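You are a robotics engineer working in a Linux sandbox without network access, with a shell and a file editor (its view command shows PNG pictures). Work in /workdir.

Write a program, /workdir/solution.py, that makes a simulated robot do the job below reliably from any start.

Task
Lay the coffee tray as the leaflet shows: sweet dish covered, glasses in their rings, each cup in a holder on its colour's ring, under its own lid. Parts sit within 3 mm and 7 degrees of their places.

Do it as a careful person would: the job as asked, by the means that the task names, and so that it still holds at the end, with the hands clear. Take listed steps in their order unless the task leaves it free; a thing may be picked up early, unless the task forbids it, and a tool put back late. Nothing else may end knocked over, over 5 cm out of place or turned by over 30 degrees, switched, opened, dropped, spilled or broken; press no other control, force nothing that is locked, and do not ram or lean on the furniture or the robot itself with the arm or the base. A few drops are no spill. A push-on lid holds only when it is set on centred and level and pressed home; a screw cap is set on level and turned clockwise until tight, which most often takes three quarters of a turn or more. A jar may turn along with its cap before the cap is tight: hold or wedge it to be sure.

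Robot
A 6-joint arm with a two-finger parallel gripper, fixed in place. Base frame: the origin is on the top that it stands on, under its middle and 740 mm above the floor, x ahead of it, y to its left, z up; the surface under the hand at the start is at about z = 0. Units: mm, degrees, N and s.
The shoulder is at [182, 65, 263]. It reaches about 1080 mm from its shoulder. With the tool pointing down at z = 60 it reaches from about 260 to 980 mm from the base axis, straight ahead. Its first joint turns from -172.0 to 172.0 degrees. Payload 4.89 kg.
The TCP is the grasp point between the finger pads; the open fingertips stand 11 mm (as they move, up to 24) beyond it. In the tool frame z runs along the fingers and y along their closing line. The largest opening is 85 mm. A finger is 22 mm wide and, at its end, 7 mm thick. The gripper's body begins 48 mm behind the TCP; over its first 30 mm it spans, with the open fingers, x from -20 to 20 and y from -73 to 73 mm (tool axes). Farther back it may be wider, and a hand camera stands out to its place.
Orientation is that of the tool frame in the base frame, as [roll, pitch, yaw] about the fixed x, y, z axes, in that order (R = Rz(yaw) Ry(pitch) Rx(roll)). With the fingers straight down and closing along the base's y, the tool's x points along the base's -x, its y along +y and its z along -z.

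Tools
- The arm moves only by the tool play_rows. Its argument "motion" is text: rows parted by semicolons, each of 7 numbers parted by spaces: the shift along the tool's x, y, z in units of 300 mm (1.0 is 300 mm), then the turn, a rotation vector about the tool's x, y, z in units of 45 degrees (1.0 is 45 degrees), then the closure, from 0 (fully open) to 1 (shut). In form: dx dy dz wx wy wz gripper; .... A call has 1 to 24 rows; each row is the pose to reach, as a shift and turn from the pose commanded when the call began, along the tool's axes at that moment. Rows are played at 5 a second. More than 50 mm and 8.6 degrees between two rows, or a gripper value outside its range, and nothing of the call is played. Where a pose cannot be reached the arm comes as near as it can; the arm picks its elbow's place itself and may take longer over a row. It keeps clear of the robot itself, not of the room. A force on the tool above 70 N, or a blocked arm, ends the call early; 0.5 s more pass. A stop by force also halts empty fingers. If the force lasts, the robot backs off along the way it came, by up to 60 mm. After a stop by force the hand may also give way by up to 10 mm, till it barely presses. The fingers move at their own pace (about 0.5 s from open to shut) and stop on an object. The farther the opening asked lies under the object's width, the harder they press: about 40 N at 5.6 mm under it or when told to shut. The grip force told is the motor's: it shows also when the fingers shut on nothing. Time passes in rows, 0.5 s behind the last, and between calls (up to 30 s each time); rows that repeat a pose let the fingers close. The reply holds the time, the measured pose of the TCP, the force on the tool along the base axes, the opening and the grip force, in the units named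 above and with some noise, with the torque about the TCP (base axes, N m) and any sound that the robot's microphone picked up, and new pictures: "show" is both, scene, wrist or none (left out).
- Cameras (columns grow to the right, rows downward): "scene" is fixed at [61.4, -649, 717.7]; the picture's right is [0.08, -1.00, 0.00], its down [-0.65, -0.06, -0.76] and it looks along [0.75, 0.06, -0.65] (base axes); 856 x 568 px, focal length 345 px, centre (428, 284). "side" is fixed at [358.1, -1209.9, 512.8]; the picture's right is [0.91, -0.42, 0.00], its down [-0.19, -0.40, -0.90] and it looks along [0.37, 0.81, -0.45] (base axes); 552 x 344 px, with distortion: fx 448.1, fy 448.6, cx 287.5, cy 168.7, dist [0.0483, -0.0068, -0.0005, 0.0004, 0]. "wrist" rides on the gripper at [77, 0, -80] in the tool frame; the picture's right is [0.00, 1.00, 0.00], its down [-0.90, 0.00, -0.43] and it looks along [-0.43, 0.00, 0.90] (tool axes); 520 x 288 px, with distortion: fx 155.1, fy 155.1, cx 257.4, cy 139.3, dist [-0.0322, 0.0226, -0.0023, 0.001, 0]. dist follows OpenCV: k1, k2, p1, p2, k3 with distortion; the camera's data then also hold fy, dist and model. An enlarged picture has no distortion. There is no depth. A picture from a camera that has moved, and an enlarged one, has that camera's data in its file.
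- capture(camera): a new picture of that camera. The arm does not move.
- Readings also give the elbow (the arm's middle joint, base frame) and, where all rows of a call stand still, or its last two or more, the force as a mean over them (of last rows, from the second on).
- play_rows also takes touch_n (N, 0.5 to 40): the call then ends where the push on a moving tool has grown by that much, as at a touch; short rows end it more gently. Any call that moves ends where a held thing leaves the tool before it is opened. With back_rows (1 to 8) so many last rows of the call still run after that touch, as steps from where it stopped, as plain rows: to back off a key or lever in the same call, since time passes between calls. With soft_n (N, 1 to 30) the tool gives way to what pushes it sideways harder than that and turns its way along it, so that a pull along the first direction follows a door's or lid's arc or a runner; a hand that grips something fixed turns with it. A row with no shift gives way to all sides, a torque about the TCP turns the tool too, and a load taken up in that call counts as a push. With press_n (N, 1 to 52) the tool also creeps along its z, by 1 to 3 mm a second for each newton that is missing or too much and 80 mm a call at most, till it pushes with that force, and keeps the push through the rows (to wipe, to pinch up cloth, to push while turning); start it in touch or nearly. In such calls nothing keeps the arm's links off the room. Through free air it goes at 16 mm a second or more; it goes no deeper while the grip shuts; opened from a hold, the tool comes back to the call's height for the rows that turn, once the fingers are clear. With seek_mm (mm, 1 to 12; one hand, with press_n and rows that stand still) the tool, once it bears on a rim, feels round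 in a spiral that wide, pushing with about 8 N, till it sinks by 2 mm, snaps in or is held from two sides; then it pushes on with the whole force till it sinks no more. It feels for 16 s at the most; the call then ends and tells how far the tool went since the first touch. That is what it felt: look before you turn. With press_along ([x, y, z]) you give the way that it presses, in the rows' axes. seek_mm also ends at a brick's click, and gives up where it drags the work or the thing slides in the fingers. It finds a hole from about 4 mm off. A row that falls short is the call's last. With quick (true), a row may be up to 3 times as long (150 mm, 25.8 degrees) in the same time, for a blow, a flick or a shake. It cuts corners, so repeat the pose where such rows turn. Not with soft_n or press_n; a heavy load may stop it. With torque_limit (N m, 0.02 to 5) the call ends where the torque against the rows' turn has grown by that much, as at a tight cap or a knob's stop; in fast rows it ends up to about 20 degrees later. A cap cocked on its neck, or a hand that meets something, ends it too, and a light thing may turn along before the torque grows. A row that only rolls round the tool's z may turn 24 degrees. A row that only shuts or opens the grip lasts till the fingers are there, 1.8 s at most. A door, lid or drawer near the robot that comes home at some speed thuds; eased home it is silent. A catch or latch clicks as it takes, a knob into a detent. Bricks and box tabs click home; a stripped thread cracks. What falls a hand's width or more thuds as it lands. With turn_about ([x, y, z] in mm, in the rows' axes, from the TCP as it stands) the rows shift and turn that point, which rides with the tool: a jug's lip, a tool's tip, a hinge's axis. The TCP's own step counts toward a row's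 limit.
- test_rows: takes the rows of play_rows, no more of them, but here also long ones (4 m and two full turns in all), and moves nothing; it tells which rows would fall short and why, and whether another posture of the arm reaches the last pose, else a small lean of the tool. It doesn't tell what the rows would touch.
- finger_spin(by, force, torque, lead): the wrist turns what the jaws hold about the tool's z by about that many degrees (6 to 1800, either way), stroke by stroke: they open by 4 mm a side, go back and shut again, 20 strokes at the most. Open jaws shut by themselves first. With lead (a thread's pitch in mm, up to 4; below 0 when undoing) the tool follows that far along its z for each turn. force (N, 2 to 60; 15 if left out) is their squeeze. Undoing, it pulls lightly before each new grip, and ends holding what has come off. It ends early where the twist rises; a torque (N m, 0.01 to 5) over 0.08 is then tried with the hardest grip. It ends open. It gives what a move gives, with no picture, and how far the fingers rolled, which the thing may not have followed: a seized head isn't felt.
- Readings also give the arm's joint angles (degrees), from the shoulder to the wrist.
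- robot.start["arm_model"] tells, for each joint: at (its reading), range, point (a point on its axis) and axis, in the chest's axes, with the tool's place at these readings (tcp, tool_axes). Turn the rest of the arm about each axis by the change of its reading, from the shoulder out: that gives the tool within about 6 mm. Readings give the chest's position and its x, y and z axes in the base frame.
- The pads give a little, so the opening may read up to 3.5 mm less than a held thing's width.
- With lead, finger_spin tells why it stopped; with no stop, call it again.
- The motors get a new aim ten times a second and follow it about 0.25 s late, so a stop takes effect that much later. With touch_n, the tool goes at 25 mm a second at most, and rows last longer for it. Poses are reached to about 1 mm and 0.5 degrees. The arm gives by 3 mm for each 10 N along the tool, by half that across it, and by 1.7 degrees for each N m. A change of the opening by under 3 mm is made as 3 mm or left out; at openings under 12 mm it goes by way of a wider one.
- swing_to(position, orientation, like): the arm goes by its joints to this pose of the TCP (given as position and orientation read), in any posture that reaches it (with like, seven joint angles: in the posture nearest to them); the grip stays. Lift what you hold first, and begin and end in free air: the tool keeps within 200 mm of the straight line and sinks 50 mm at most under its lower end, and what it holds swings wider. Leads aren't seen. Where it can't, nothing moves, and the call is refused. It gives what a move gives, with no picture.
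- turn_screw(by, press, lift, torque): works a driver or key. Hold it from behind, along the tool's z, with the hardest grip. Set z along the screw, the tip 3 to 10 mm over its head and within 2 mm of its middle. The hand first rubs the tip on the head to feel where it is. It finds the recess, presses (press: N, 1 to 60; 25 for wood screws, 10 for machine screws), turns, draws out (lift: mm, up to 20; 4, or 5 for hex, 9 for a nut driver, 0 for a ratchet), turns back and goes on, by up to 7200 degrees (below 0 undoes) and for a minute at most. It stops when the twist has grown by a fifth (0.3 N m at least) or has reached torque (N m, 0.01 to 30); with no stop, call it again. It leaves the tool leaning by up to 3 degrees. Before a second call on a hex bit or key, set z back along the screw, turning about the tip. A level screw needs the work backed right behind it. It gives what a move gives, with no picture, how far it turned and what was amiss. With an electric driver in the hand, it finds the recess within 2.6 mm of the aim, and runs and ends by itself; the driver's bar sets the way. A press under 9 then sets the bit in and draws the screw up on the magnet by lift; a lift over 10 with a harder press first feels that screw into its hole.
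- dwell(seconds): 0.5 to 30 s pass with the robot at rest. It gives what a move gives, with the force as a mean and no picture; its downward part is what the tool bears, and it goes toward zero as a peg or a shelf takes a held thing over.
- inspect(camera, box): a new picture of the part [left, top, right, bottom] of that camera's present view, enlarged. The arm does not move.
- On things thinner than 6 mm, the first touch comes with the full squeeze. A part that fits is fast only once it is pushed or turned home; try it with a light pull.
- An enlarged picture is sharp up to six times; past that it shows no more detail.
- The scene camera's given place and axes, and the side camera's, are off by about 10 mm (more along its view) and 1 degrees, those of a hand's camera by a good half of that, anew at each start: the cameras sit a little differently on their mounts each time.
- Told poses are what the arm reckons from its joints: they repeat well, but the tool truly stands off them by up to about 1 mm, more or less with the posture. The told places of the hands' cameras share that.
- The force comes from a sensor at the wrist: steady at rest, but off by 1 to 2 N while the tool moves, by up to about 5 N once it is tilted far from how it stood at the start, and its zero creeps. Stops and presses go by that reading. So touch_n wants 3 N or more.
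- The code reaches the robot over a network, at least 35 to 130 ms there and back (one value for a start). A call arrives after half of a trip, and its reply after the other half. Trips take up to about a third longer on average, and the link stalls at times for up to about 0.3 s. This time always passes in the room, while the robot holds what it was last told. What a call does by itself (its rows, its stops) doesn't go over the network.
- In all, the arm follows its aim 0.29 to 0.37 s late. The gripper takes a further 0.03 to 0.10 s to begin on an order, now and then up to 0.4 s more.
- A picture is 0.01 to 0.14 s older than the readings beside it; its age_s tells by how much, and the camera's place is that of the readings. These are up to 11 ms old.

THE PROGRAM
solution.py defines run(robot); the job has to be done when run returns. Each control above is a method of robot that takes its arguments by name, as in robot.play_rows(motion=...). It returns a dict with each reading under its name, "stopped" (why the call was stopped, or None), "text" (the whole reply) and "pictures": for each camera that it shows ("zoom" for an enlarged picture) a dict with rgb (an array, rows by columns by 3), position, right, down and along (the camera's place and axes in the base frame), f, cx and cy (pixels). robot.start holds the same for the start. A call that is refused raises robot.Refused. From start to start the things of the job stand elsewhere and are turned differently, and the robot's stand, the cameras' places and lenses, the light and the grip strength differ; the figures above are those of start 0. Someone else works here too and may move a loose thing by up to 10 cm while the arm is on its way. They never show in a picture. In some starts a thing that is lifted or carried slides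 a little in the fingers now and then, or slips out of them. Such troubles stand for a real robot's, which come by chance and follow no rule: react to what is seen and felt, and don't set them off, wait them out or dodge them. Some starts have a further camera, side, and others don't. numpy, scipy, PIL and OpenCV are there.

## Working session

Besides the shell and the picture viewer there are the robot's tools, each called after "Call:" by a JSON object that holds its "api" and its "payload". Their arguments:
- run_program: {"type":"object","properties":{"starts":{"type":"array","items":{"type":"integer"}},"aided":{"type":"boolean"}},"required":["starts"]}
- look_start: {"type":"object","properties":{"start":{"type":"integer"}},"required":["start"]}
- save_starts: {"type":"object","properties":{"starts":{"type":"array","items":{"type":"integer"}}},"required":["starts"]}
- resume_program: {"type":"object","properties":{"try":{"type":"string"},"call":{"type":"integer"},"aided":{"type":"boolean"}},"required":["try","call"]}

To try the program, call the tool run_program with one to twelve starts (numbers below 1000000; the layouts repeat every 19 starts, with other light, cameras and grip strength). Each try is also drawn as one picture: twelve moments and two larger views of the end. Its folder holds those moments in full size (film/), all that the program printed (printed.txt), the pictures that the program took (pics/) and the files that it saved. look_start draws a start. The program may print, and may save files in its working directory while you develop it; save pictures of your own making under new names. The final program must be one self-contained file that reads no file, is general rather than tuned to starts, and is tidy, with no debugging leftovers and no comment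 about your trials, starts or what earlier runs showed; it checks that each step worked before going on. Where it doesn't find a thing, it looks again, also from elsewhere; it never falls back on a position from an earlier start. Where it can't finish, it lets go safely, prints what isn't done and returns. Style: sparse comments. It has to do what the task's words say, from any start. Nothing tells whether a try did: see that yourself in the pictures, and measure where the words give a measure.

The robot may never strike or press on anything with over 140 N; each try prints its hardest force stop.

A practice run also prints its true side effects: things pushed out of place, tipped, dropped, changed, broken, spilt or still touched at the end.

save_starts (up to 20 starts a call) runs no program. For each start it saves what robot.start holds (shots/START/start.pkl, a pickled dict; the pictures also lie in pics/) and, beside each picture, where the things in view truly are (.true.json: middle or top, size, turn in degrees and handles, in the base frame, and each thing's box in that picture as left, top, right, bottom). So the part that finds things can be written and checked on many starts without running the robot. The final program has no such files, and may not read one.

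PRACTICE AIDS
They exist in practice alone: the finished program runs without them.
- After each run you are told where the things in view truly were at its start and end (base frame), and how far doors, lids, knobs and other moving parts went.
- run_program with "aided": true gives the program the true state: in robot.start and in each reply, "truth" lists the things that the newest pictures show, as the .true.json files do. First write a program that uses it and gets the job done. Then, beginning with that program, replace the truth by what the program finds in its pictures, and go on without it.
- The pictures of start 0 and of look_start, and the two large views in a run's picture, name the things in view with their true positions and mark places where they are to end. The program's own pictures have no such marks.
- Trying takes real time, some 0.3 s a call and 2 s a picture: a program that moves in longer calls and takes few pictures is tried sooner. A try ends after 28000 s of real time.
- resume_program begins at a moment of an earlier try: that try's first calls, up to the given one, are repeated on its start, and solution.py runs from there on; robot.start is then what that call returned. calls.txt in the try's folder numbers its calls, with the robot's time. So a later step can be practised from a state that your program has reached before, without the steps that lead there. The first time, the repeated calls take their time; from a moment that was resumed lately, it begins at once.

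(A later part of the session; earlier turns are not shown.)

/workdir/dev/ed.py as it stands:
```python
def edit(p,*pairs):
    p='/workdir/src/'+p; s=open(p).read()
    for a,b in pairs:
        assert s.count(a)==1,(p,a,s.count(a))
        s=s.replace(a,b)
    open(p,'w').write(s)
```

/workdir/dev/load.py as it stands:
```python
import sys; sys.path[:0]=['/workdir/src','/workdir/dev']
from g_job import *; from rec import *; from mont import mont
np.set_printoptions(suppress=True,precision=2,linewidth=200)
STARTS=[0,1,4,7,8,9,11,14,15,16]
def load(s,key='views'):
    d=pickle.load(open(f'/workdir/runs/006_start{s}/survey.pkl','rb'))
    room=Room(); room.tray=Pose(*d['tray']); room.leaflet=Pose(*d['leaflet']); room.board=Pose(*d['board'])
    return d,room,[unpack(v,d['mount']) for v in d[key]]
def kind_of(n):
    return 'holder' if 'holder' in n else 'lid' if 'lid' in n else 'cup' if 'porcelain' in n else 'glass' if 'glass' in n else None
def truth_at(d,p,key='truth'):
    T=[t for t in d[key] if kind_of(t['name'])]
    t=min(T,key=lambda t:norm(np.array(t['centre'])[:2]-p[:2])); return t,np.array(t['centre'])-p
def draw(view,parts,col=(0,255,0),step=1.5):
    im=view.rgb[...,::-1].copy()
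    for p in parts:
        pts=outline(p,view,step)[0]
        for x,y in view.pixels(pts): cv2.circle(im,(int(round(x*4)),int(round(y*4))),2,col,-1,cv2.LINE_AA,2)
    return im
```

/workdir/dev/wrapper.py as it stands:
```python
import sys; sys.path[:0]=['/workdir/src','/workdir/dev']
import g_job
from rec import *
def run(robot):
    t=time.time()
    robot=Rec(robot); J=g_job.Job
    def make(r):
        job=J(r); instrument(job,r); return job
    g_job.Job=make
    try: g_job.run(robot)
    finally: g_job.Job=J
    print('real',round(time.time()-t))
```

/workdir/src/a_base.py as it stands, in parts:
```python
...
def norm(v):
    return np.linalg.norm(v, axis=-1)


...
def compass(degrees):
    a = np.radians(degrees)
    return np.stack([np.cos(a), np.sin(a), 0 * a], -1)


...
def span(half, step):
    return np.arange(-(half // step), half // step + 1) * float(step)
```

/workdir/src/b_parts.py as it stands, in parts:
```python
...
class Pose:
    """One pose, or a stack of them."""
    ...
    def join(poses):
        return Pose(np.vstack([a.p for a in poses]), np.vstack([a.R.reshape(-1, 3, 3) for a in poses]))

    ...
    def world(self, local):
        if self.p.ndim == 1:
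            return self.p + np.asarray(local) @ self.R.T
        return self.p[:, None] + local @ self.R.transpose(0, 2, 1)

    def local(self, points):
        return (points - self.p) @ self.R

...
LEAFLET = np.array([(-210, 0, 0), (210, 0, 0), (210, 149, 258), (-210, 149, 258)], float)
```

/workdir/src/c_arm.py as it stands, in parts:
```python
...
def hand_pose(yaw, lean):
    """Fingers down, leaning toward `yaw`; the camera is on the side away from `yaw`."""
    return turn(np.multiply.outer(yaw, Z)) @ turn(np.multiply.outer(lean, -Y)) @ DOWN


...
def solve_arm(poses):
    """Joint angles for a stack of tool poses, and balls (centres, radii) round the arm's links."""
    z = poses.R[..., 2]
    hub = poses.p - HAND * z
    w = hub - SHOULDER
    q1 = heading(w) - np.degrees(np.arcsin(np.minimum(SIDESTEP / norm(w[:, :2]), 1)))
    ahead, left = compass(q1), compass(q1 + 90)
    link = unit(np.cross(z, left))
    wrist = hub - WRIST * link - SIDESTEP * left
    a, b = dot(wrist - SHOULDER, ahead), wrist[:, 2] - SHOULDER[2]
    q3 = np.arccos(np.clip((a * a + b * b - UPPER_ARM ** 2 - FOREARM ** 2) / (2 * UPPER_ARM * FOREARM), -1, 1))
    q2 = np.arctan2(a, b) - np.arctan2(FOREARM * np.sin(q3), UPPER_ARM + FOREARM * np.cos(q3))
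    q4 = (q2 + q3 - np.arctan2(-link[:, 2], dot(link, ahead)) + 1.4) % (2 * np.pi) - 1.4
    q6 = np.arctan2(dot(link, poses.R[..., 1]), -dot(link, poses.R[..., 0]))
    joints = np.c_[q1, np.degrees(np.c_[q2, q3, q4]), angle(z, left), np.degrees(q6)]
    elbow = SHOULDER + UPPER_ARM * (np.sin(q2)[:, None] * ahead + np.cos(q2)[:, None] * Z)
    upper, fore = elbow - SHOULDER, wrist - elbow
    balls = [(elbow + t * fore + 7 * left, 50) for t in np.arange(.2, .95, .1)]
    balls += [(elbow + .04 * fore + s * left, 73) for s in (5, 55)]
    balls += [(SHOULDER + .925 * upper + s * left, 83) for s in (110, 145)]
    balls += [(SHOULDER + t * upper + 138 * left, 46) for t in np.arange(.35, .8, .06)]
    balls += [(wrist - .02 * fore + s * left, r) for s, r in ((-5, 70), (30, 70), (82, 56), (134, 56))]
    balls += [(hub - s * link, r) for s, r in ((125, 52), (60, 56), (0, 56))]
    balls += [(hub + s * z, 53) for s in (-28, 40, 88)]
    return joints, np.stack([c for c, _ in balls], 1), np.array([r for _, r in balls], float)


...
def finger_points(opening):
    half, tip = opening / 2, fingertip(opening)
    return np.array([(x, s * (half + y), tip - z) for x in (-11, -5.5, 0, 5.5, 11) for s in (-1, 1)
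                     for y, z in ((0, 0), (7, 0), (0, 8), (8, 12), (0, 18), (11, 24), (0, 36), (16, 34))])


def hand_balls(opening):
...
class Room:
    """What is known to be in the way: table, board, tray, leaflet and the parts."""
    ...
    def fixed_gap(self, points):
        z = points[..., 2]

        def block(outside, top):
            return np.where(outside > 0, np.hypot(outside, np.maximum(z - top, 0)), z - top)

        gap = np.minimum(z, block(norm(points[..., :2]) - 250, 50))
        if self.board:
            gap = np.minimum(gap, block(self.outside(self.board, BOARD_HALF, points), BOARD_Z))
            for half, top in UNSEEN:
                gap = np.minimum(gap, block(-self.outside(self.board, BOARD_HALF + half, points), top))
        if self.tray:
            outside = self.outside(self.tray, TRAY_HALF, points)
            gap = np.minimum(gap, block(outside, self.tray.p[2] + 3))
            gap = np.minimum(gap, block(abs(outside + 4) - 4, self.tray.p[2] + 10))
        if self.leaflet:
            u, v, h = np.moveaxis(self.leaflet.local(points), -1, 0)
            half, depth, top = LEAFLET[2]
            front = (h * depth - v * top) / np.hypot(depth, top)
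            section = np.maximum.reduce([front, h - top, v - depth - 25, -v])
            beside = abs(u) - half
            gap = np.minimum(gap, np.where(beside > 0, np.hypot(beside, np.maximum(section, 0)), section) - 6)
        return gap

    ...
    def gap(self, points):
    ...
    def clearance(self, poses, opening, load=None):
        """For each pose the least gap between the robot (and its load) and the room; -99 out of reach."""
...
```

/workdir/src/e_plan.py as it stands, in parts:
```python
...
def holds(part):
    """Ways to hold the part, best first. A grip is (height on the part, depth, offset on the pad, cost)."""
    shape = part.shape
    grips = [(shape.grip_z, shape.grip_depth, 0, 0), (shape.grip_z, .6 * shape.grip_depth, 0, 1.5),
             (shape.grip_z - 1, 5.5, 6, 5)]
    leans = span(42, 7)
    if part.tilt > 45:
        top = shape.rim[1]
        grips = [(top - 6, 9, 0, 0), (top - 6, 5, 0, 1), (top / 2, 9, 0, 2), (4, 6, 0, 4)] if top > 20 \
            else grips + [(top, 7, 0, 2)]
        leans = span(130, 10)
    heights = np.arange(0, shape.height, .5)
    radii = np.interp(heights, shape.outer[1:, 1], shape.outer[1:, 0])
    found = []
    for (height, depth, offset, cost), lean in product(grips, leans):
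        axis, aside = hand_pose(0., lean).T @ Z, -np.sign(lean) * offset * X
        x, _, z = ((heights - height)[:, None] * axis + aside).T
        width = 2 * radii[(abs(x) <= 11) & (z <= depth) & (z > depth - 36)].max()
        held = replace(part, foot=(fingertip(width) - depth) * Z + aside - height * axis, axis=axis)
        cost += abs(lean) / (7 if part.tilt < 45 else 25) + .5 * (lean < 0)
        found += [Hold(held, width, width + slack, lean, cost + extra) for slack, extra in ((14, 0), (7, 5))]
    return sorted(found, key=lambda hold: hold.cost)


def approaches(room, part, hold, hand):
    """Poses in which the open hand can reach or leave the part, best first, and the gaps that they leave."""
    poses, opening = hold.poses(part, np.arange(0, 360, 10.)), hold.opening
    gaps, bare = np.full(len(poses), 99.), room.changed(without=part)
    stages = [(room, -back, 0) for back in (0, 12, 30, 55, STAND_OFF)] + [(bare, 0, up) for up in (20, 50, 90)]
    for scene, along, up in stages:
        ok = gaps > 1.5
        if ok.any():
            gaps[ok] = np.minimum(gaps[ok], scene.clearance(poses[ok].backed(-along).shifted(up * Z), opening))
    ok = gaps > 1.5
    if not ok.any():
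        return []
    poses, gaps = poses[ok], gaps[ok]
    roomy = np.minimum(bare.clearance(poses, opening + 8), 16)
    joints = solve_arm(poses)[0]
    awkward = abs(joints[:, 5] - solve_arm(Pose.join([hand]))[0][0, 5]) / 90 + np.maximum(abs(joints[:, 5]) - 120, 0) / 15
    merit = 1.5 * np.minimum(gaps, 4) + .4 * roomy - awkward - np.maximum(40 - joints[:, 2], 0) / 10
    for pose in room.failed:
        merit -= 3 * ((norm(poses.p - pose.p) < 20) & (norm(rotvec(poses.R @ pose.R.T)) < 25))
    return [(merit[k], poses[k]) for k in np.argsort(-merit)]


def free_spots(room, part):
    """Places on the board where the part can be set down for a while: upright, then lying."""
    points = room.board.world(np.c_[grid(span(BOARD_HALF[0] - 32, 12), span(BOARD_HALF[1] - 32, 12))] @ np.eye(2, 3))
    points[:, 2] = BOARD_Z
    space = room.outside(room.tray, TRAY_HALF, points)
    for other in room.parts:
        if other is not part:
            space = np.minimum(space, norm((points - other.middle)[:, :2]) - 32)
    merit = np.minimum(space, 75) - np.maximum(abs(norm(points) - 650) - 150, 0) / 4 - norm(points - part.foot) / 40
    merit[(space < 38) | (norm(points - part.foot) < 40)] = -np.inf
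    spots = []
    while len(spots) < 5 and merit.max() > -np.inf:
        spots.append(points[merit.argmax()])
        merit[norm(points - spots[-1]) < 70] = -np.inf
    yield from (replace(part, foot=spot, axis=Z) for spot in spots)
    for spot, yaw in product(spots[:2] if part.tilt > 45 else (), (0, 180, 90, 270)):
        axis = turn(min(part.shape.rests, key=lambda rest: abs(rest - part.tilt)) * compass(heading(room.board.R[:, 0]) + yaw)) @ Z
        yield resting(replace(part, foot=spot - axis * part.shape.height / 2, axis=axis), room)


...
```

```bash
cd /workdir; sed -i '/^OVER_LOOSE/{n;d}' src/c_arm.py; cat > dev/why.py <<'EOF'
import sys; sys.path[:0]=['/workdir/dev']
from load import *
def why(room,pose,opening):
    poses=Pose.join([pose]); J,links,radii=solve_arm(poses); c,sz=hand_balls(opening); hand=poses.world(c)
    a=(room.gap(links)-radii)[0]; b=(room.gap(hand)-sz)[0]-2; f=room.gap(poses.world(finger_points(opening)))[0]
    return f'link {a.argmin()} {a.min():.0f} at {links[0,a.argmin()].round()} hand {c[b.argmin()].round()} {b.min():.0f} finger {f.min():.0f} J{J[0].round()}'
if __name__=='__main__':
  P,r=pickle.load(open(f'/tmp/parts{sys.argv[1]}.pkl','rb')); room=Room(r.tray,r.board,r.leaflet,P)
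  p=[p for p in P if p.name==sys.argv[2]][0]; print(p.foot,room.leaflet.world(LEAFLET).round())
  for h in holds(p):
    if h.opening-h.width<10: continue
    poses=h.poses(p,np.arange(0,360,5.)); c=room.clearance(poses,h.opening)
    if c.max()>-20: print(h.lean,h.cost,round(c.max(),1),why(room,poses[c.argmax()],h.opening))
EOF
python dev/why.py 15 cover; python dev/why.py 11 cover
```

```text
[1094.38  -24.74   12.  ] [[ 466. -286.    0.]
 [ 769.    5.    0.]
 [ 666.  112.  258.]
 [ 363. -179.  258.]]
42.0 6.0 -15.8 link 10 -16 at [460.  51. 326.] hand [ 82.   0. -92.] -9 finger 2 J[ -9.  81.  33. 156.  91.   1.]
-42.0 6.5 -16.1 link 10 -16 at [461.  30. 331.] hand [ -7.  38. -27.] 23 finger 2 J[-12.  80.  34. 155.  79. 168.]
35.0 6.5 -17.6 link 8 -18 at [491. -60. 319.] hand [ 82.   0. -92.] 5 finger 5 J[ -9.  82.  26. 143.  91.   1.]
42.0 7.5 -12.3 link 10 -12 at [461.  30. 335.] hand [ 82.   0. -92.] 22 finger 4 J[-12.  79.  35. 155.  79. -13.]
-42.0 8.0 -12.3 link 10 -12 at [461.  30. 335.] hand [ -7.  38. -27.] 23 finger 4 J[-12.  79.  35. 155.  79. 167.]
35.0 10.0 -16.3 link 10 -16 at [461.  51. 324.] hand [ 82.   0. -92.] 1 finger 1 J[ -9.  81.  28. 144.  91.   1.]
-35.0 10.5 -18.9 link 10 -19 at [462.  32. 328.] hand [ -7.  38. -27.] 22 finger 1 J[-11.  80.  29. 144.  81. 167.]
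42.0 11.0 -11.6 link 10 -12 at [461.  29. 335.] hand [  7. -38. -27.] 18 finger -1 J[-12.  79.  36. 157.  79. -13.]
-42.0 11.5 -11.6 link 10 -12 at [461.  29. 335.] hand [ -7.  38. -27.] 18 finger -1 J[-12.  79.  36. 157.  79. 167.]
[1063.9  -159.08   12.  ] [[ 388. -341.    0.]
 [ 694.  -53.    0.]
 [ 592.   56.  258.]
 [ 286. -232.  258.]]
28.0 4.0 -15.6 link 10 -16 at [462. -16. 331.] hand [  7. -38. -27.] 24 finger 4 J[-18.  80.  26. 133.  84. -12.]
-28.0 4.5 -15.6 link 10 -16 at [462. -16. 331.] hand [ -7.  38. -27.] 24 finger 4 J[-18.  80.  26. 133.  84. 168.]
35.0 5.0 2.7 link 10 3 at [458. -24. 350.] hand [  7. -38. -27.] 20 finger 3 J[-19.  77.  36. 146.  79. -16.]
-35.0 5.5 2.7 link 10 4 at [458. -18. 351.] hand [ -7.  38. -27.] 20 finger 3 J[-19.  77.  36. 147.  82. 169.]
28.0 5.5 -11.9 link 10 -12 at [461. -16. 335.] hand [  7. -38. -27.] 25 finger 6 J[-18.  79.  27. 133.  84. -12.]
42.0 6.0 2.0 link 10 8 at [457. -27. 355.] hand [  7. -38. -27.] 15 finger 2 J[-20.  77.  42. 159.  77. -15.]
-28.0 6.0 -11.9 link 10 -12 at [461. -16. 335.] hand [ -7.  38. -27.] 25 finger 6 J[-18.  79.  27. 133.  84. 168.]
-42.0 6.5 2.0 link 10 8 at [457. -20. 355.] hand [ -7.  38. -27.] 15 finger 2 J[-19.  76.  42. 160.  81. 170.]
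35.0 6.5 4.9 link 10 7 at [457. -24. 354.] hand [  7. -38. -27.] 21 finger 5 J[-19.  77.  36. 147.  79. -16.]
-35.0 7.0 4.9 link 10 7 at [458. -18. 354.] hand [ -7.  38. -27.] 20 finger 5 J[-19.  77.  37. 148.  82. 169.]
42.0 7.5 4.1 link 10 11 at [456. -27. 358.] hand [  7. -38. -27.] 16 finger 4 J[-20.  76.  43. 159.  77. -15.]
-42.0 8.0 4.1 link 10 12 at [456. -20. 359.] hand [ -7.  38. -27.] 15 finger 4 J[-19.  76.  43. 160.  81. 169.]
28.0 9.0 -6.3 link 10 -6 at [460. -16. 341.] hand [  7. -38. -27.] 19 finger 3 J[-18.  79.  29. 135.  84. -12.]
-28.0 9.5 -6.3 link 10 -6 at [460. -16. 341.] hand [ -7.  38. -27.] 19 finger 3 J[-18.  79.  29. 135.  84. 168.]
35.0 10.0 1.1 link 10 9 at [457. -24. 356.] hand [  7. -38. -27.] 14 finger 1 J[-20.  76.  38. 148.  79. -16.]
-35.0 10.5 1.1 link 10 9 at [457. -18. 356.] hand [ -7.  38. -27.] 14 finger 1 J[-19.  76.  38. 149.  82. 169.]
42.0 11.0 -0.6 link 10 11 at [456. -28. 358.] hand [  7. -38. -27.] 9 finger -1 J[-20.  76.  44. 160.  77. -15.]
-42.0 11.5 -0.6 link 10 11 at [456. -21. 358.] hand [ -7.  38. -27.] 9 finger -1 J[-19.  76.  44. 161.  81. 169.]
```

```bash
cd /workdir; python - <<'EOF'
import sys; sys.path[:0]=['/workdir/dev']
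from ed import edit
edit('c_arm.py',
("""            u, v, h = np.moveaxis(self.leaflet.local(points), -1, 0)
            half, depth, top = LEAFLET[2]
            front = (h * depth - v * top) / np.hypot(depth, top)
            section = np.maximum.reduce([front, h - top, v - depth - 25, -v])
            beside = abs(u) - half
""","""            local = self.leaflet.local(points)
            section = np.maximum(((local - LEAFLET[2]) @ LEAFLET_NORMALS.T).max(-1), -local[..., 1])
            beside = abs(local[..., 0]) - LEAFLET[2, 0]
"""))
s=open('/workdir/src/b_parts.py').read()
s+="LEAFLET_NORMALS = np.roll(compass(np.linspace(6, 150, 9)), 1, axis=1)  # round its top edge, from its prop to its face\n"
open('/workdir/src/b_parts.py','w').write(s)
EOF
(python dev/tplan.py 9 1 4 7 0 > /tmp/o1 & python dev/tplan.py 8 11 14 15 16 >/tmp/o2; wait); cat /tmp/o1 /tmp/o2
```

```text
9 3s dish(t0) lean -35 c10.5 ->spot t0; blue cup(t0) lean 7 c1.0; yellow cup(t0) lean 14 c2.0; blue lid(t0) lean 7 c1.0; green lid(t0) lean 21 c3.0
1 12s glass(t88) lean -90 c8.1 ->spot t88; glass(t88) lean -70 c4.3 ->spot t0 3s; holder(t77) lean -80 c4.7 ->spot t0 4s
4 11s cover(t0) lean 21 c3.0; glass(t88) lean -80 c3.7 ->spot t0; blue cup(t83) lean -90 c5.1 ->spot t83 5s; blue cup(t83) lean 50 c3.0 ->spot t0; green cup(t0) lean 14 c2.0
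7 3s cover(t0) lean 7 c1.0; glass(t0) lean 28 c5.5; holder(t0) lean 7 c1.0; blue cup(t0) lean 7 c1.0; yellow lid(t29) lean -21 c3.5
0 3s cover(t0) lean 14 c2.0; holder(t0) lean 7 c1.0; red lid(t0) lean 28 c4.0
8 6s cover(t0) lean 21 c3.0; glass(t88) lean -70 c4.3 ->spot t0; blue cup(t0) lean 21 c3.0; green cup(t0) lean 14 c2.0; red lid(t0) lean 7 c1.0; yellow lid(t0) lean 28 c9.0
11 8s cover(t0) lean 28 c9.0; blue cup(t80) lean 90 c4.6 ->spot t84 4s; blue cup(t84) lean 50 c3.0 ->spot t0; green cup(t0) lean 14 c2.0; green lid(t25) lean 7 c1.0
14 3s cover(t0) lean 21 c3.0; glass(t88) lean -70 c4.3 ->spot t0; red lid(t0) lean 7 c1.0
15 3s cover FAIL; holder(t0) lean 28 c4.0; red cup(t67) lean -30 c2.7; green cup(t0) lean 7 c1.0; red lid(t0) lean 7 c1.0; yellow lid(t26) lean -21 c3.5
16 7s cover(t0) lean 21 c3.0; glass(t86) lean -70 c9.3 ->spot t0; glass(t88) lean -60 c3.9 ->spot t0; holder(t0) lean 21 c3.0; blue cup(t0) lean 14 c2.0; green cup(t0) lean 7 c1.0; yellow cup(t85) lean -50 c2.5 ->spot t0; red lid(t0) lean 7 c1.0
```

```bash
cd /workdir; python dev/why.py 15 cover; python - <<'EOF'
import sys; sys.path[:0]=['/workdir/dev']
from why import *
P,r=pickle.load(open(f'/tmp/parts15.pkl','rb')); room=Room(r.tray,r.board,r.leaflet,P)
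p=[p for p in P if p.name=='cover'][0]
print(sorted((round(norm(q.foot-p.foot)),q.name) for q in P)[:4], room.board.local(p.foot))
hand=Pose(room.tray.p+300*Z,hand_pose(0.,0.))
for h in holds(p):
    A=approaches(room,p,h,hand)
    if A: print(h.lean,h.cost,[round(a,1) for a,_ in A],why(room,A[0][1],h.opening))
EOF
```

```text
[1094.38  -24.74   12.  ] [[ 466. -286.    0.]
 [ 769.    5.    0.]
 [ 666.  112.  258.]
 [ 363. -179.  258.]]
35.0 5.0 -15.8 link 8 -16 at [488. -79. 320.] hand [ 82.   0. -92.] 26 finger 3 J[-11.  82.  26. 142.  81. -13.]
-35.0 5.5 -15.8 link 8 -16 at [488. -79. 320.] hand [ -7.  38. -27.] 27 finger 3 J[-11.  82.  26. 142.  81. 167.]
42.0 6.0 -5.9 link 8 -6 at [485. -82. 330.] hand [ 82.   0. -92.] 21 finger 2 J[-12.  80.  34. 155.  79. -12.]
-42.0 6.5 -5.9 link 8 -6 at [485. -82. 330.] hand [ -7.  38. -27.] 23 finger 2 J[-12.  80.  34. 155.  79. 168.]
35.0 6.5 -11.4 link 8 -11 at [487. -79. 324.] hand [  7. -38. -27.] 28 finger 5 J[-11.  81.  27. 142.  81. -13.]
-35.0 7.0 -11.4 link 8 -11 at [487. -79. 324.] hand [ -7.  38. -27.] 28 finger 5 J[-11.  81.  27. 142.  81. 167.]
42.0 7.5 -1.9 link 8 -2 at [484. -82. 334.] hand [ 82.   0. -92.] 22 finger 4 J[-12.  79.  35. 155.  79. -13.]
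-42.0 8.0 -1.9 link 8 -2 at [484. -82. 334.] hand [ -7.  38. -27.] 23 finger 4 J[-12.  79.  35. 155.  79. 167.]
35.0 10.0 -7.8 link 8 -8 at [487. -80. 328.] hand [  7. -38. -27.] 22 finger 1 J[-11.  80.  29. 144.  81. -13.]
-35.0 10.5 -7.8 link 8 -8 at [487. -80. 328.] hand [ -7.  38. -27.] 22 finger 1 J[-11.  80.  29. 144.  81. 167.]
42.0 11.0 -1.5 link 8 -1 at [484. -83. 334.] hand [  7. -38. -27.] 18 finger -1 J[-12.  79.  36. 157.  79. -13.]
-42.0 11.5 -1.5 link 8 -1 at [484. -83. 334.] hand [ -7.  38. -27.] 18 finger -1 J[-12.  79.  36. 157.  79. 167.]
[(0, 'cover'), (106, 'holder'), (129, 'green cup'), (192, 'blue cup')] [415.32 -83.02  12.  ]
```

```bash
cd /workdir; python - <<'EOF'
import sys; sys.path[:0]=['/workdir/dev']
from ed import edit
edit('c_arm.py',
("(elbow + .04 * fore + s * left, 73) for s in (5, 55)]","(elbow + .06 * fore + s * left, r) for s, r in ((5, 66), (55, 60))]"),
("s * left, 83) for","s * left, 82) for"))
EOF
python dev/why.py 15 cover | cut -c1-60;  python dev/tplan.py 15; python - <<'EOF'
import sys; sys.path[:0]=['/workdir/dev']
from why import *
for s,name in ((4,'blue cup'),(11,'blue cup')):
  P,r=pickle.load(open(f'/tmp/parts{s}.pkl','rb')); room=Room(r.tray,r.board,r.leaflet,P)
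  p=[p for p in P if p.name==name][0]; print(room.board.local(p.foot),p.axis@room.board.R)
  hand=Pose(room.tray.p+300*Z,hand_pose(0.,0.))
  print([(h.lean,round(h.cost,1)) for h in holds(p) if h.cost<7 and approaches(room,p,h,hand)])
EOF
```

```text
[1094.38  -24.74   12.  ] [[ 466. -286.    0.]
 [ 769.    5.    0.]
 [ 666.  112.  258.]
 [ 363. -179.  258.]]
35.0 5.0 -9.0 link 8 -9 at [495. -81. 318.] hand [ 82.   0. 
-35.0 5.5 -9.0 link 8 -9 at [495. -81. 318.] hand [ -7.  38.
42.0 6.0 -0.3 link 8 -0 at [491. -91. 325.] hand [  7. -38. 
-42.0 6.5 -0.3 link 8 -0 at [491. -91. 325.] hand [ -7.  38.
35.0 6.5 -5.1 link 8 -5 at [495. -81. 322.] hand [  7. -38. 
-35.0 7.0 -5.1 link 8 -5 at [495. -81. 322.] hand [ -7.  38.
42.0 7.5 3.2 link 8 3 at [490. -91. 329.] hand [  7. -38. -2
-42.0 8.0 3.2 link 8 3 at [490. -91. 329.] hand [ -7.  38. -
35.0 10.0 -2.2 link 8 -2 at [494. -81. 325.] hand [  7. -38.
-35.0 10.5 -2.2 link 8 -2 at [494. -81. 325.] hand [ -7.  38
42.0 11.0 -0.6 link 8 2 at [492. -76. 331.] hand [ 82.   0. 
-42.0 11.5 -0.6 link 8 3 at [491. -84. 331.] hand [ -7.  38.
15 4s cover(t0) lean 42 c7.5 ->spot t0; holder(t0) lean 21 c3.0; red cup(t67) lean -30 c2.7; green cup(t0) lean 7 c1.0; red lid(t0) lean 7 c1.0; yellow lid(t26) lean -21 c3.5
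[307.1  194.45  19.01] [-0.02  0.99  0.12]
[(np.float64(80.0), np.float64(3.2)), (np.float64(90.0), np.float64(3.6)), (np.float64(-80.0), np.float64(3.7)), (np.float64(100.0), np.float64(4.0)), (np.float64(-90.0), np.float64(4.1)), (np.float64(80.0), np.float64(4.2)), (np.float64(110.0), np.float64(4.4)), (np.float64(-100.0), np.float64(4.5)), (np.float64(90.0), np.float64(4.6)), (np.float64(-80.0), np.float64(4.7)), (np.float64(120.0), np.float64(4.8)), (np.float64(-110.0), np.float64(4.9)), (np.float64(100.0), np.float64(5.0)), (np.float64(-90.0), np.float64(5.1)), (np.float64(80.0), np.float64(5.2)), (np.float64(-120.0), np.float64(5.3)), (np.float64(110.0), np.float64(5.4)), (np.float64(-100.0), np.float64(5.5)), (np.float64(90.0), np.float64(5.6)), (np.float64(-130.0), np.float64(5.7)), (np.float64(-80.0), np.float64(5.7)), (np.float64(120.0), np.float64(5.8)), (np.float64(-110.0), np.float64(5.9)), (np.float64(100.0), np.float64(6.0)), (np.float64(-90.0), np.float64(6.1)), (np.float64(-120.0), np.float64(6.3)), (np.float64(110.0), np.float64(6.4)), (np.float64(-100.0), np.float64(6.5)), (np.float64(-130.0), np.float64(6.7)), (np.float64(120.0), np.float64(6.8)), (np.float64(-110.0), np.float64(6.9))]
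[293.51 191.63  18.28] [-0.18  0.97  0.18]
[(np.float64(80.0), np.float64(3.2)), (np.float64(90.0), np.float64(3.6)), (np.float64(-80.0), np.float64(3.7)), (np.float64(100.0), np.float64(4.0)), (np.float64(-90.0), np.float64(4.1)), (np.float64(80.0), np.float64(4.2)), (np.float64(110.0), np.float64(4.4)), (np.float64(-100.0), np.float64(4.5)), (np.float64(90.0), np.float64(4.6)), (np.float64(-80.0), np.float64(4.7)), (np.float64(120.0), np.float64(4.8)), (np.float64(-110.0), np.float64(4.9)), (np.float64(100.0), np.float64(5.0)), (np.float64(-90.0), np.float64(5.1)), (np.float64(-120.0), np.float64(5.3)), (np.float64(110.0), np.float64(5.4)), (np.float64(-100.0), np.float64(5.5)), (np.float64(90.0), np.float64(5.6)), (np.float64(-130.0), np.float64(5.7)), (np.float64(120.0), np.float64(5.8)), (np.float64(-110.0), np.float64(5.9)), (np.float64(100.0), np.float64(6.0)), (np.float64(-90.0), np.float64(6.1)), (np.float64(-120.0), np.float64(6.3)), (np.float64(110.0), np.float64(6.4)), (np.float64(-100.0), np.float64(6.5)), (np.float64(-130.0), np.float64(6.7)), (np.float64(120.0), np.float64(6.8)), (np.float64(-110.0), np.float64(6.9))]
```

```bash
cd /workdir; python - <<'EOF'
import sys; sys.path[:0]=['/workdir/dev']
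from ed import edit
edit('e_plan.py',("len(spots) < 5","len(spots) < 10"),("leans = span(42, 7)","leans = span(49, 7)"),("np.arange(0, 360, 10.)), hold.opening","np.arange(0, 360, 7.5)), hold.opening"))
EOF
(python dev/tplan.py 9 1 4 7 0 > /tmp/o1 & python dev/tplan.py 8 11 14 15 16 >/tmp/o2; wait); cat /tmp/o1 /tmp/o2; cp dev/wrapper.py solution.py
```

```text
9 4s dish(t0) lean -35 c10.5 ->spot t0; blue cup(t0) lean 7 c1.0; yellow cup(t0) lean 14 c2.0; blue lid(t0) lean 7 c1.0; green lid(t0) lean 21 c3.0
1 14s glass(t88) lean 90 c7.6 ->spot t88; glass(t88) lean -70 c4.3 ->spot t0 4s; holder(t77) lean -80 c4.7 ->spot t0 5s
4 8s cover(t0) lean 21 c3.0; glass(t88) lean -80 c3.7 ->spot t0; blue cup(t83) lean -70 c4.3 ->spot t0; green cup(t0) lean 14 c2.0
7 3s cover(t0) lean 7 c1.0; glass(t0) lean 28 c5.5; holder(t0) lean 7 c1.0; blue cup(t0) lean 7 c1.0; yellow lid(t29) lean -21 c3.5
0 3s cover(t0) lean 14 c2.0; holder(t0) lean 7 c1.0; red lid(t0) lean 28 c4.0
8 7s cover(t0) lean 21 c3.0; glass(t88) lean -70 c4.3 ->spot t0 3s; blue cup(t0) lean 21 c3.0; green cup(t0) lean 14 c2.0; red lid(t0) lean 7 c1.0; yellow lid(t0) lean 28 c4.0
11 9s cover(t0) lean 28 c9.0; blue cup(t80) lean 90 c4.6 ->spot t84 5s; blue cup(t84) lean 50 c2.0 ->spot t0; green cup(t0) lean 14 c2.0; green lid(t25) lean 7 c1.0
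14 7s cover(t0) lean 21 c3.0; glass(t88) lean -80 c4.7 ->spot t0 4s; red lid(t0) lean 7 c1.0
15 4s cover(t0) lean 42 c7.5 ->spot t0; holder(t0) lean 21 c3.0; red cup(t67) lean -30 c2.7; green cup(t0) lean 7 c1.0; red lid(t0) lean 7 c1.0; yellow lid(t26) lean -21 c3.5
16 11s cover(t0) lean 21 c3.0; glass(t86) lean 90 c4.6 ->spot t88 4s; glass(t88) lean -60 c4.9 ->spot t0; glass(t88) lean -60 c3.9 ->spot t0; holder(t0) lean 21 c3.0; blue cup(t0) lean 14 c2.0; green cup(t0) lean 7 c1.0; yellow cup(t85) lean -60 c2.9 ->spot t0; red lid(t0) lean 7 c1.0
```

Call:
{"api": "run_program", "payload": {"starts": [15,16,14,30]}}

```text
start 15: the program ran to its end; ended at 626 s after 449 calls; force stops 0; side effects: none; picture: runs/026_start15/film.png
truly, at the start (base frame, mm): coffee tray middle [725.0, -244.0, 19.0], turned 45.0 degrees; cup holder middle [538.0, -368.0, 35.0], turned 129.0 degrees; blue porcelain cup middle [931.0, -125.0, 36.0], turned -134.0 degrees; blue cup lid middle [607.0, -444.0, 34.0], turned -74.0 degrees; small water glass middle [516.0, -594.0, 45.0], turned -5.0 degrees; cup holder middle [1040.0, -117.0, 35.0], turned -155.0 degrees; red porcelain cup middle [363.0, -352.0, 23.0], turned 74.0 degrees; red cup lid middle [929.0, -269.0, 34.0], turned -86.0 degrees; small water glass middle [492.0, -436.0, 45.0], turned 17.0 degrees; cup holder middle [416.0, -511.0, 35.0], turned -124.0 degrees; green porcelain cup middle [982.0, 35.0, 36.0], turned 129.0 degrees; green cup lid middle [571.0, -644.0, 34.0], turned -150.0 degrees; small water glass middle [810.0, -21.0, 45.0], turned 45.0 degrees; cup holder middle [874.0, -85.0, 35.0], turned 45.0 degrees; yellow porcelain cup middle [646.0, -580.0, 36.0], turned 100.0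 degrees; yellow cup lid middle [819.0, 73.0, 28.0], turned 9.0 degrees
truly, at the end (base frame, mm): coffee tray middle [725.0, -244.0, 19.0], turned 45.0 degrees; cup holder middle [691.0, -369.0, 39.0], turned 137.0 degrees; blue porcelain cup middle [691.0, -369.0, 53.0], turned -157.0 degrees; blue cup lid middle [690.0, -368.0, 93.0], turned -66.0 degrees; small water glass middle [754.0, -116.0, 49.0], turned 40.0 degrees; cup holder middle [797.0, -263.0, 39.0], turned -139.0 degrees; red porcelain cup middle [745.0, -315.0, 53.0], turned 142.0 degrees; red cup lid middle [744.0, -315.0, 93.0], turned -94.0 degrees; small water glass middle [596.0, -274.0, 49.0], turned 32.0 degrees; cup holder middle [850.0, -210.0, 39.0], turned -80.0 degrees; green porcelain cup middle [797.0, -263.0, 53.0], turned 107.0 degrees; green cup lid middle [796.0, -263.0, 93.0], turned -120.0 degrees; small water glass middle [648.0, -221.0, 49.0], turned -6.0 degrees; cup holder middle [744.0, -315.0, 39.0], turned 22.0 degrees; yellow porcelain cup middle [849.0, -210.0, 53.0], turned 129.0 degrees; yellow cup lid middle [849.0, -210.0, 93.0], turned -68.0 degrees
the tray is laid
real 749

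start 16: the program ran to its end; ended at 1173 s after 870 calls; force stops 0; side effects: none; picture: runs/026_start16/film.png
truly, at the start (base frame, mm): coffee tray middle [689.0, -350.0, 19.0], turned 45.0 degrees; cup holder middle [467.0, -436.0, 35.0], turned 45.0 degrees; blue porcelain cup middle [964.0, -311.0, 36.0], turned 120.0 degrees; blue cup lid middle [571.0, -665.0, 34.0], turned 167.0 degrees; small water glass middle [341.0, -429.0, 18.0], turned 42.0 degrees; cup holder middle [998.0, -225.0, 35.0], turned 134.0 degrees; red porcelain cup middle [759.0, -520.0, 36.0], turned 2.0 degrees; red cup lid middle [903.0, -370.0, 34.0], turned 3.0 degrees; small water glass middle [346.0, -581.0, 45.0], turned -53.0 degrees; cup holder middle [429.0, -642.0, 35.0], turned 56.0 degrees; green porcelain cup middle [960.0, -69.0, 36.0], turned 45.0 degrees; green cup lid middle [475.0, -721.0, 34.0], turned -74.0 degrees; small water glass middle [792.0, -144.0, 45.0], turned 114.0 degrees; cup holder middle [839.0, -191.0, 35.0], turned 45.0 degrees; yellow porcelain cup middle [268.0, -510.0, 23.0], turned -156.0 degrees; yellow cup lid middle [899.0, -130.0, 34.0], turned 45.0 degrees
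truly, at the end (base frame, mm): coffee tray middle [689.0, -350.0, 19.0], turned 45.0 degrees; cup holder middle [656.0, -475.0, 39.0], turned 52.0 degrees; blue porcelain cup middle [655.0, -476.0, 53.0], turned 106.0 degrees; blue cup lid middle [654.0, -475.0, 93.0], turned -178.0 degrees; small water glass middle [719.0, -221.0, 49.0], turned 46.0 degrees; cup holder middle [761.0, -370.0, 39.0], turned 134.0 degrees; red porcelain cup middle [709.0, -422.0, 53.0], turned 9.0 degrees; red cup lid middle [709.0, -422.0, 93.0], turned -4.0 degrees; small water glass middle [561.0, -381.0, 49.0], turned -31.0 degrees; cup holder middle [815.0, -316.0, 39.0], turned 92.0 degrees; green porcelain cup middle [762.0, -369.0, 53.0], turned 22.0 degrees; green cup lid middle [761.0, -368.0, 93.0], turned -44.0 degrees; small water glass middle [613.0, -327.0, 49.0], turned 121.0 degrees; cup holder middle [708.0, -422.0, 39.0], turned 89.0 degrees; yellow porcelain cup middle [814.0, -316.0, 53.0], turned -121.0 degrees; yellow cup lid middle [814.0, -315.0, 93.0], turned 30.0 degrees
the glass is not where it was
the glass is not where it was
the glass is not where it was
the glass is not where it was
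the arm fell short
the arm fell short
the arm fell short
the arm fell short
the arm fell short
the arm fell short
the green cup is not where it was
the yellow cup is not where it was
not done: glass
real 1379

start 14: the program ran to its end; ended at 647 s after 472 calls; force stops 0; side effects: none; picture: runs/026_start14/film.png
truly, at the start (base frame, mm): coffee tray middle [654.0, -244.0, 19.0], turned 45.0 degrees; cup holder middle [422.0, -330.0, 35.0], turned -140.0 degrees; blue porcelain cup middle [800.0, 40.0, 36.0], turned 45.0 degrees; blue cup lid middle [453.0, -606.0, 34.0], turned -46.0 degrees; small water glass middle [388.0, -409.0, 45.0], turned -42.0 degrees; cup holder middle [928.0, -88.0, 35.0], turned 45.0 degrees; red porcelain cup middle [472.0, -431.0, 36.0], turned -108.0 degrees; red cup lid middle [955.0, -167.0, 34.0], turned -141.0 degrees; small water glass middle [244.0, -375.0, 18.0], turned -141.0 degrees; cup holder middle [342.0, -505.0, 35.0], turned -174.0 degrees; green porcelain cup middle [925.0, 37.0, 36.0], turned 45.0 degrees; green cup lid middle [641.0, -489.0, 34.0], turned -112.0 degrees; small water glass middle [740.0, -21.0, 45.0], turned 45.0 degrees; cup holder middle [827.0, -112.0, 35.0], turned 176.0 degrees; yellow porcelain cup middle [539.0, -554.0, 36.0], turned -136.0 degrees; yellow cup lid middle [864.0, -24.0, 34.0], turned 45.0 degrees
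truly, at the end (base frame, mm): coffee tray middle [654.0, -244.0, 19.0], turned 45.0 degrees; cup holder middle [619.0, -369.0, 39.0], turned -125.0 degrees; blue porcelain cup middle [619.0, -369.0, 53.0], turned 14.0 degrees; blue cup lid middle [620.0, -369.0, 93.0], turned -23.0 degrees; small water glass middle [525.0, -275.0, 49.0], turned -21.0 degrees; cup holder middle [726.0, -263.0, 39.0], turned -37.0 degrees; red porcelain cup middle [672.0, -316.0, 53.0], turned -85.0 degrees; red cup lid middle [672.0, -316.0, 93.0], turned -163.0 degrees; small water glass middle [685.0, -115.0, 49.0], turned 124.0 degrees; cup holder middle [779.0, -210.0, 39.0], turned -121.0 degrees; green porcelain cup middle [726.0, -263.0, 53.0], turned 22.0 degrees; green cup lid middle [726.0, -263.0, 93.0], turned -97.0 degrees; small water glass middle [578.0, -221.0, 49.0], turned 30.0 degrees; cup holder middle [673.0, -316.0, 39.0], turned 79.0 degrees; yellow porcelain cup middle [779.0, -210.0, 53.0], turned -105.0 degrees; yellow cup lid middle [779.0, -210.0, 93.0], turned 30.0 degrees
the blue cup is not where it was
the tray is laid
real 785

start 30: the program ran to its end; ended at 1218 s after 863 calls; force stops 0; side effects: none; picture: runs/026_start30/film.png
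truly, at the start (base frame, mm): coffee tray middle [654.0, -315.0, 19.0], turned 45.0 degrees; cup holder middle [310.0, -540.0, 35.0], turned -118.0 degrees; blue porcelain cup middle [724.0, 25.0, 23.0], turned -169.0 degrees; blue cup lid middle [665.0, -556.0, 34.0], turned 59.0 degrees; small water glass middle [397.0, -468.0, 45.0], turned 179.0 degrees; cup holder middle [913.0, -293.0, 35.0], turned 142.0 degrees; red porcelain cup middle [735.0, -480.0, 36.0], turned -60.0 degrees; red cup lid middle [837.0, -382.0, 34.0], turned 175.0 degrees; small water glass middle [513.0, -677.0, 45.0], turned 62.0 degrees; cup holder middle [363.0, -602.0, 35.0], turned -56.0 degrees; green porcelain cup middle [991.0, -223.0, 36.0], turned -73.0 degrees; green cup lid middle [316.0, -430.0, 28.0], turned -127.0 degrees; small water glass middle [747.0, -108.0, 45.0], turned 133.0 degrees; cup holder middle [803.0, -156.0, 35.0], turned 45.0 degrees; yellow porcelain cup middle [456.0, -544.0, 36.0], turned 40.0 degrees; yellow cup lid middle [864.0, -95.0, 34.0], turned 45.0 degrees
truly, at the end (base frame, mm): coffee tray middle [654.0, -315.0, 19.0], turned 45.0 degrees; cup holder middle [779.0, -280.0, 39.0], turned 5.0 degrees; blue porcelain cup middle [620.0, -440.0, 53.0], turned -145.0 degrees; blue cup lid middle [619.0, -441.0, 93.0], turned 59.0 degrees; small water glass middle [685.0, -186.0, 49.0], turned -97.0 degrees; cup holder middle [672.0, -386.0, 39.0], turned 172.0 degrees; red porcelain cup middle [672.0, -387.0, 53.0], turned -59.0 degrees; red cup lid middle [672.0, -387.0, 93.0], turned 168.0 degrees; small water glass middle [579.0, -292.0, 49.0], turned 100.0 degrees; cup holder middle [620.0, -440.0, 39.0], turned -33.0 degrees;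 green porcelain cup middle [726.0, -334.0, 53.0], turned -88.0 degrees; green cup lid middle [725.0, -334.0, 93.0], turned -79.0 degrees; small water glass middle [525.0, -345.0, 49.0], turned 103.0 degrees; cup holder middle [726.0, -333.0, 39.0], turned -23.0 degrees; yellow porcelain cup middle [778.0, -280.0, 53.0], turned 82.0 degrees; yellow cup lid middle [779.0, -281.0, 93.0], turned 30.0 degrees
no cover is to be seen
the cover is not where it was
there is no way to take the cover
there is no way to take the cover
there is no way to take the cover
there is no way to take the cover
there is no way to take the cover
there is no way to take the cover
there is no way to take the cover
stopped in row 5: the held thing left the tool; the commanded pose is now the measured one
the glass slipped out
the glass is not where it was
the glass ring is not where it was
the cover is not where it was
the cover is not where it was
the cover is not where it was
the cover is not where it was
the cover is not where it was
the cover is not where it was
not done: cover
real 1334
```

```bash
cd /workdir && ls && wc -l src/*.py && ls runs | tail -20 && grep -n '^!!' runs/026_*/log.txt | head -40
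```

```text
dev
pics
runs
shots
solution.py
src
start0
   66 src/a_base.py
  228 src/b_parts.py
  270 src/c_arm.py
  248 src/d_see.py
  220 src/e_find.py
  134 src/e_plan.py
  144 src/f_eyes.py
  386 src/g_job.py
 1696 total
017_start3
018_start0
018_start1
018_start2
018_start4
018_start7
019_start9
020_start9
021_start1
021_start11
021_start8
021_start9
022_start11
023_start11
024_start11
025_start11
026_start14
026_start15
026_start16
026_start30
runs/026_start30/log.txt:122:!! 292 stopped in row 5: the held thing left the tool; the commanded pose is now the measured one [422.0, -441.3, 163.3] [0.9, 0.0, 0.4] 30.8
```

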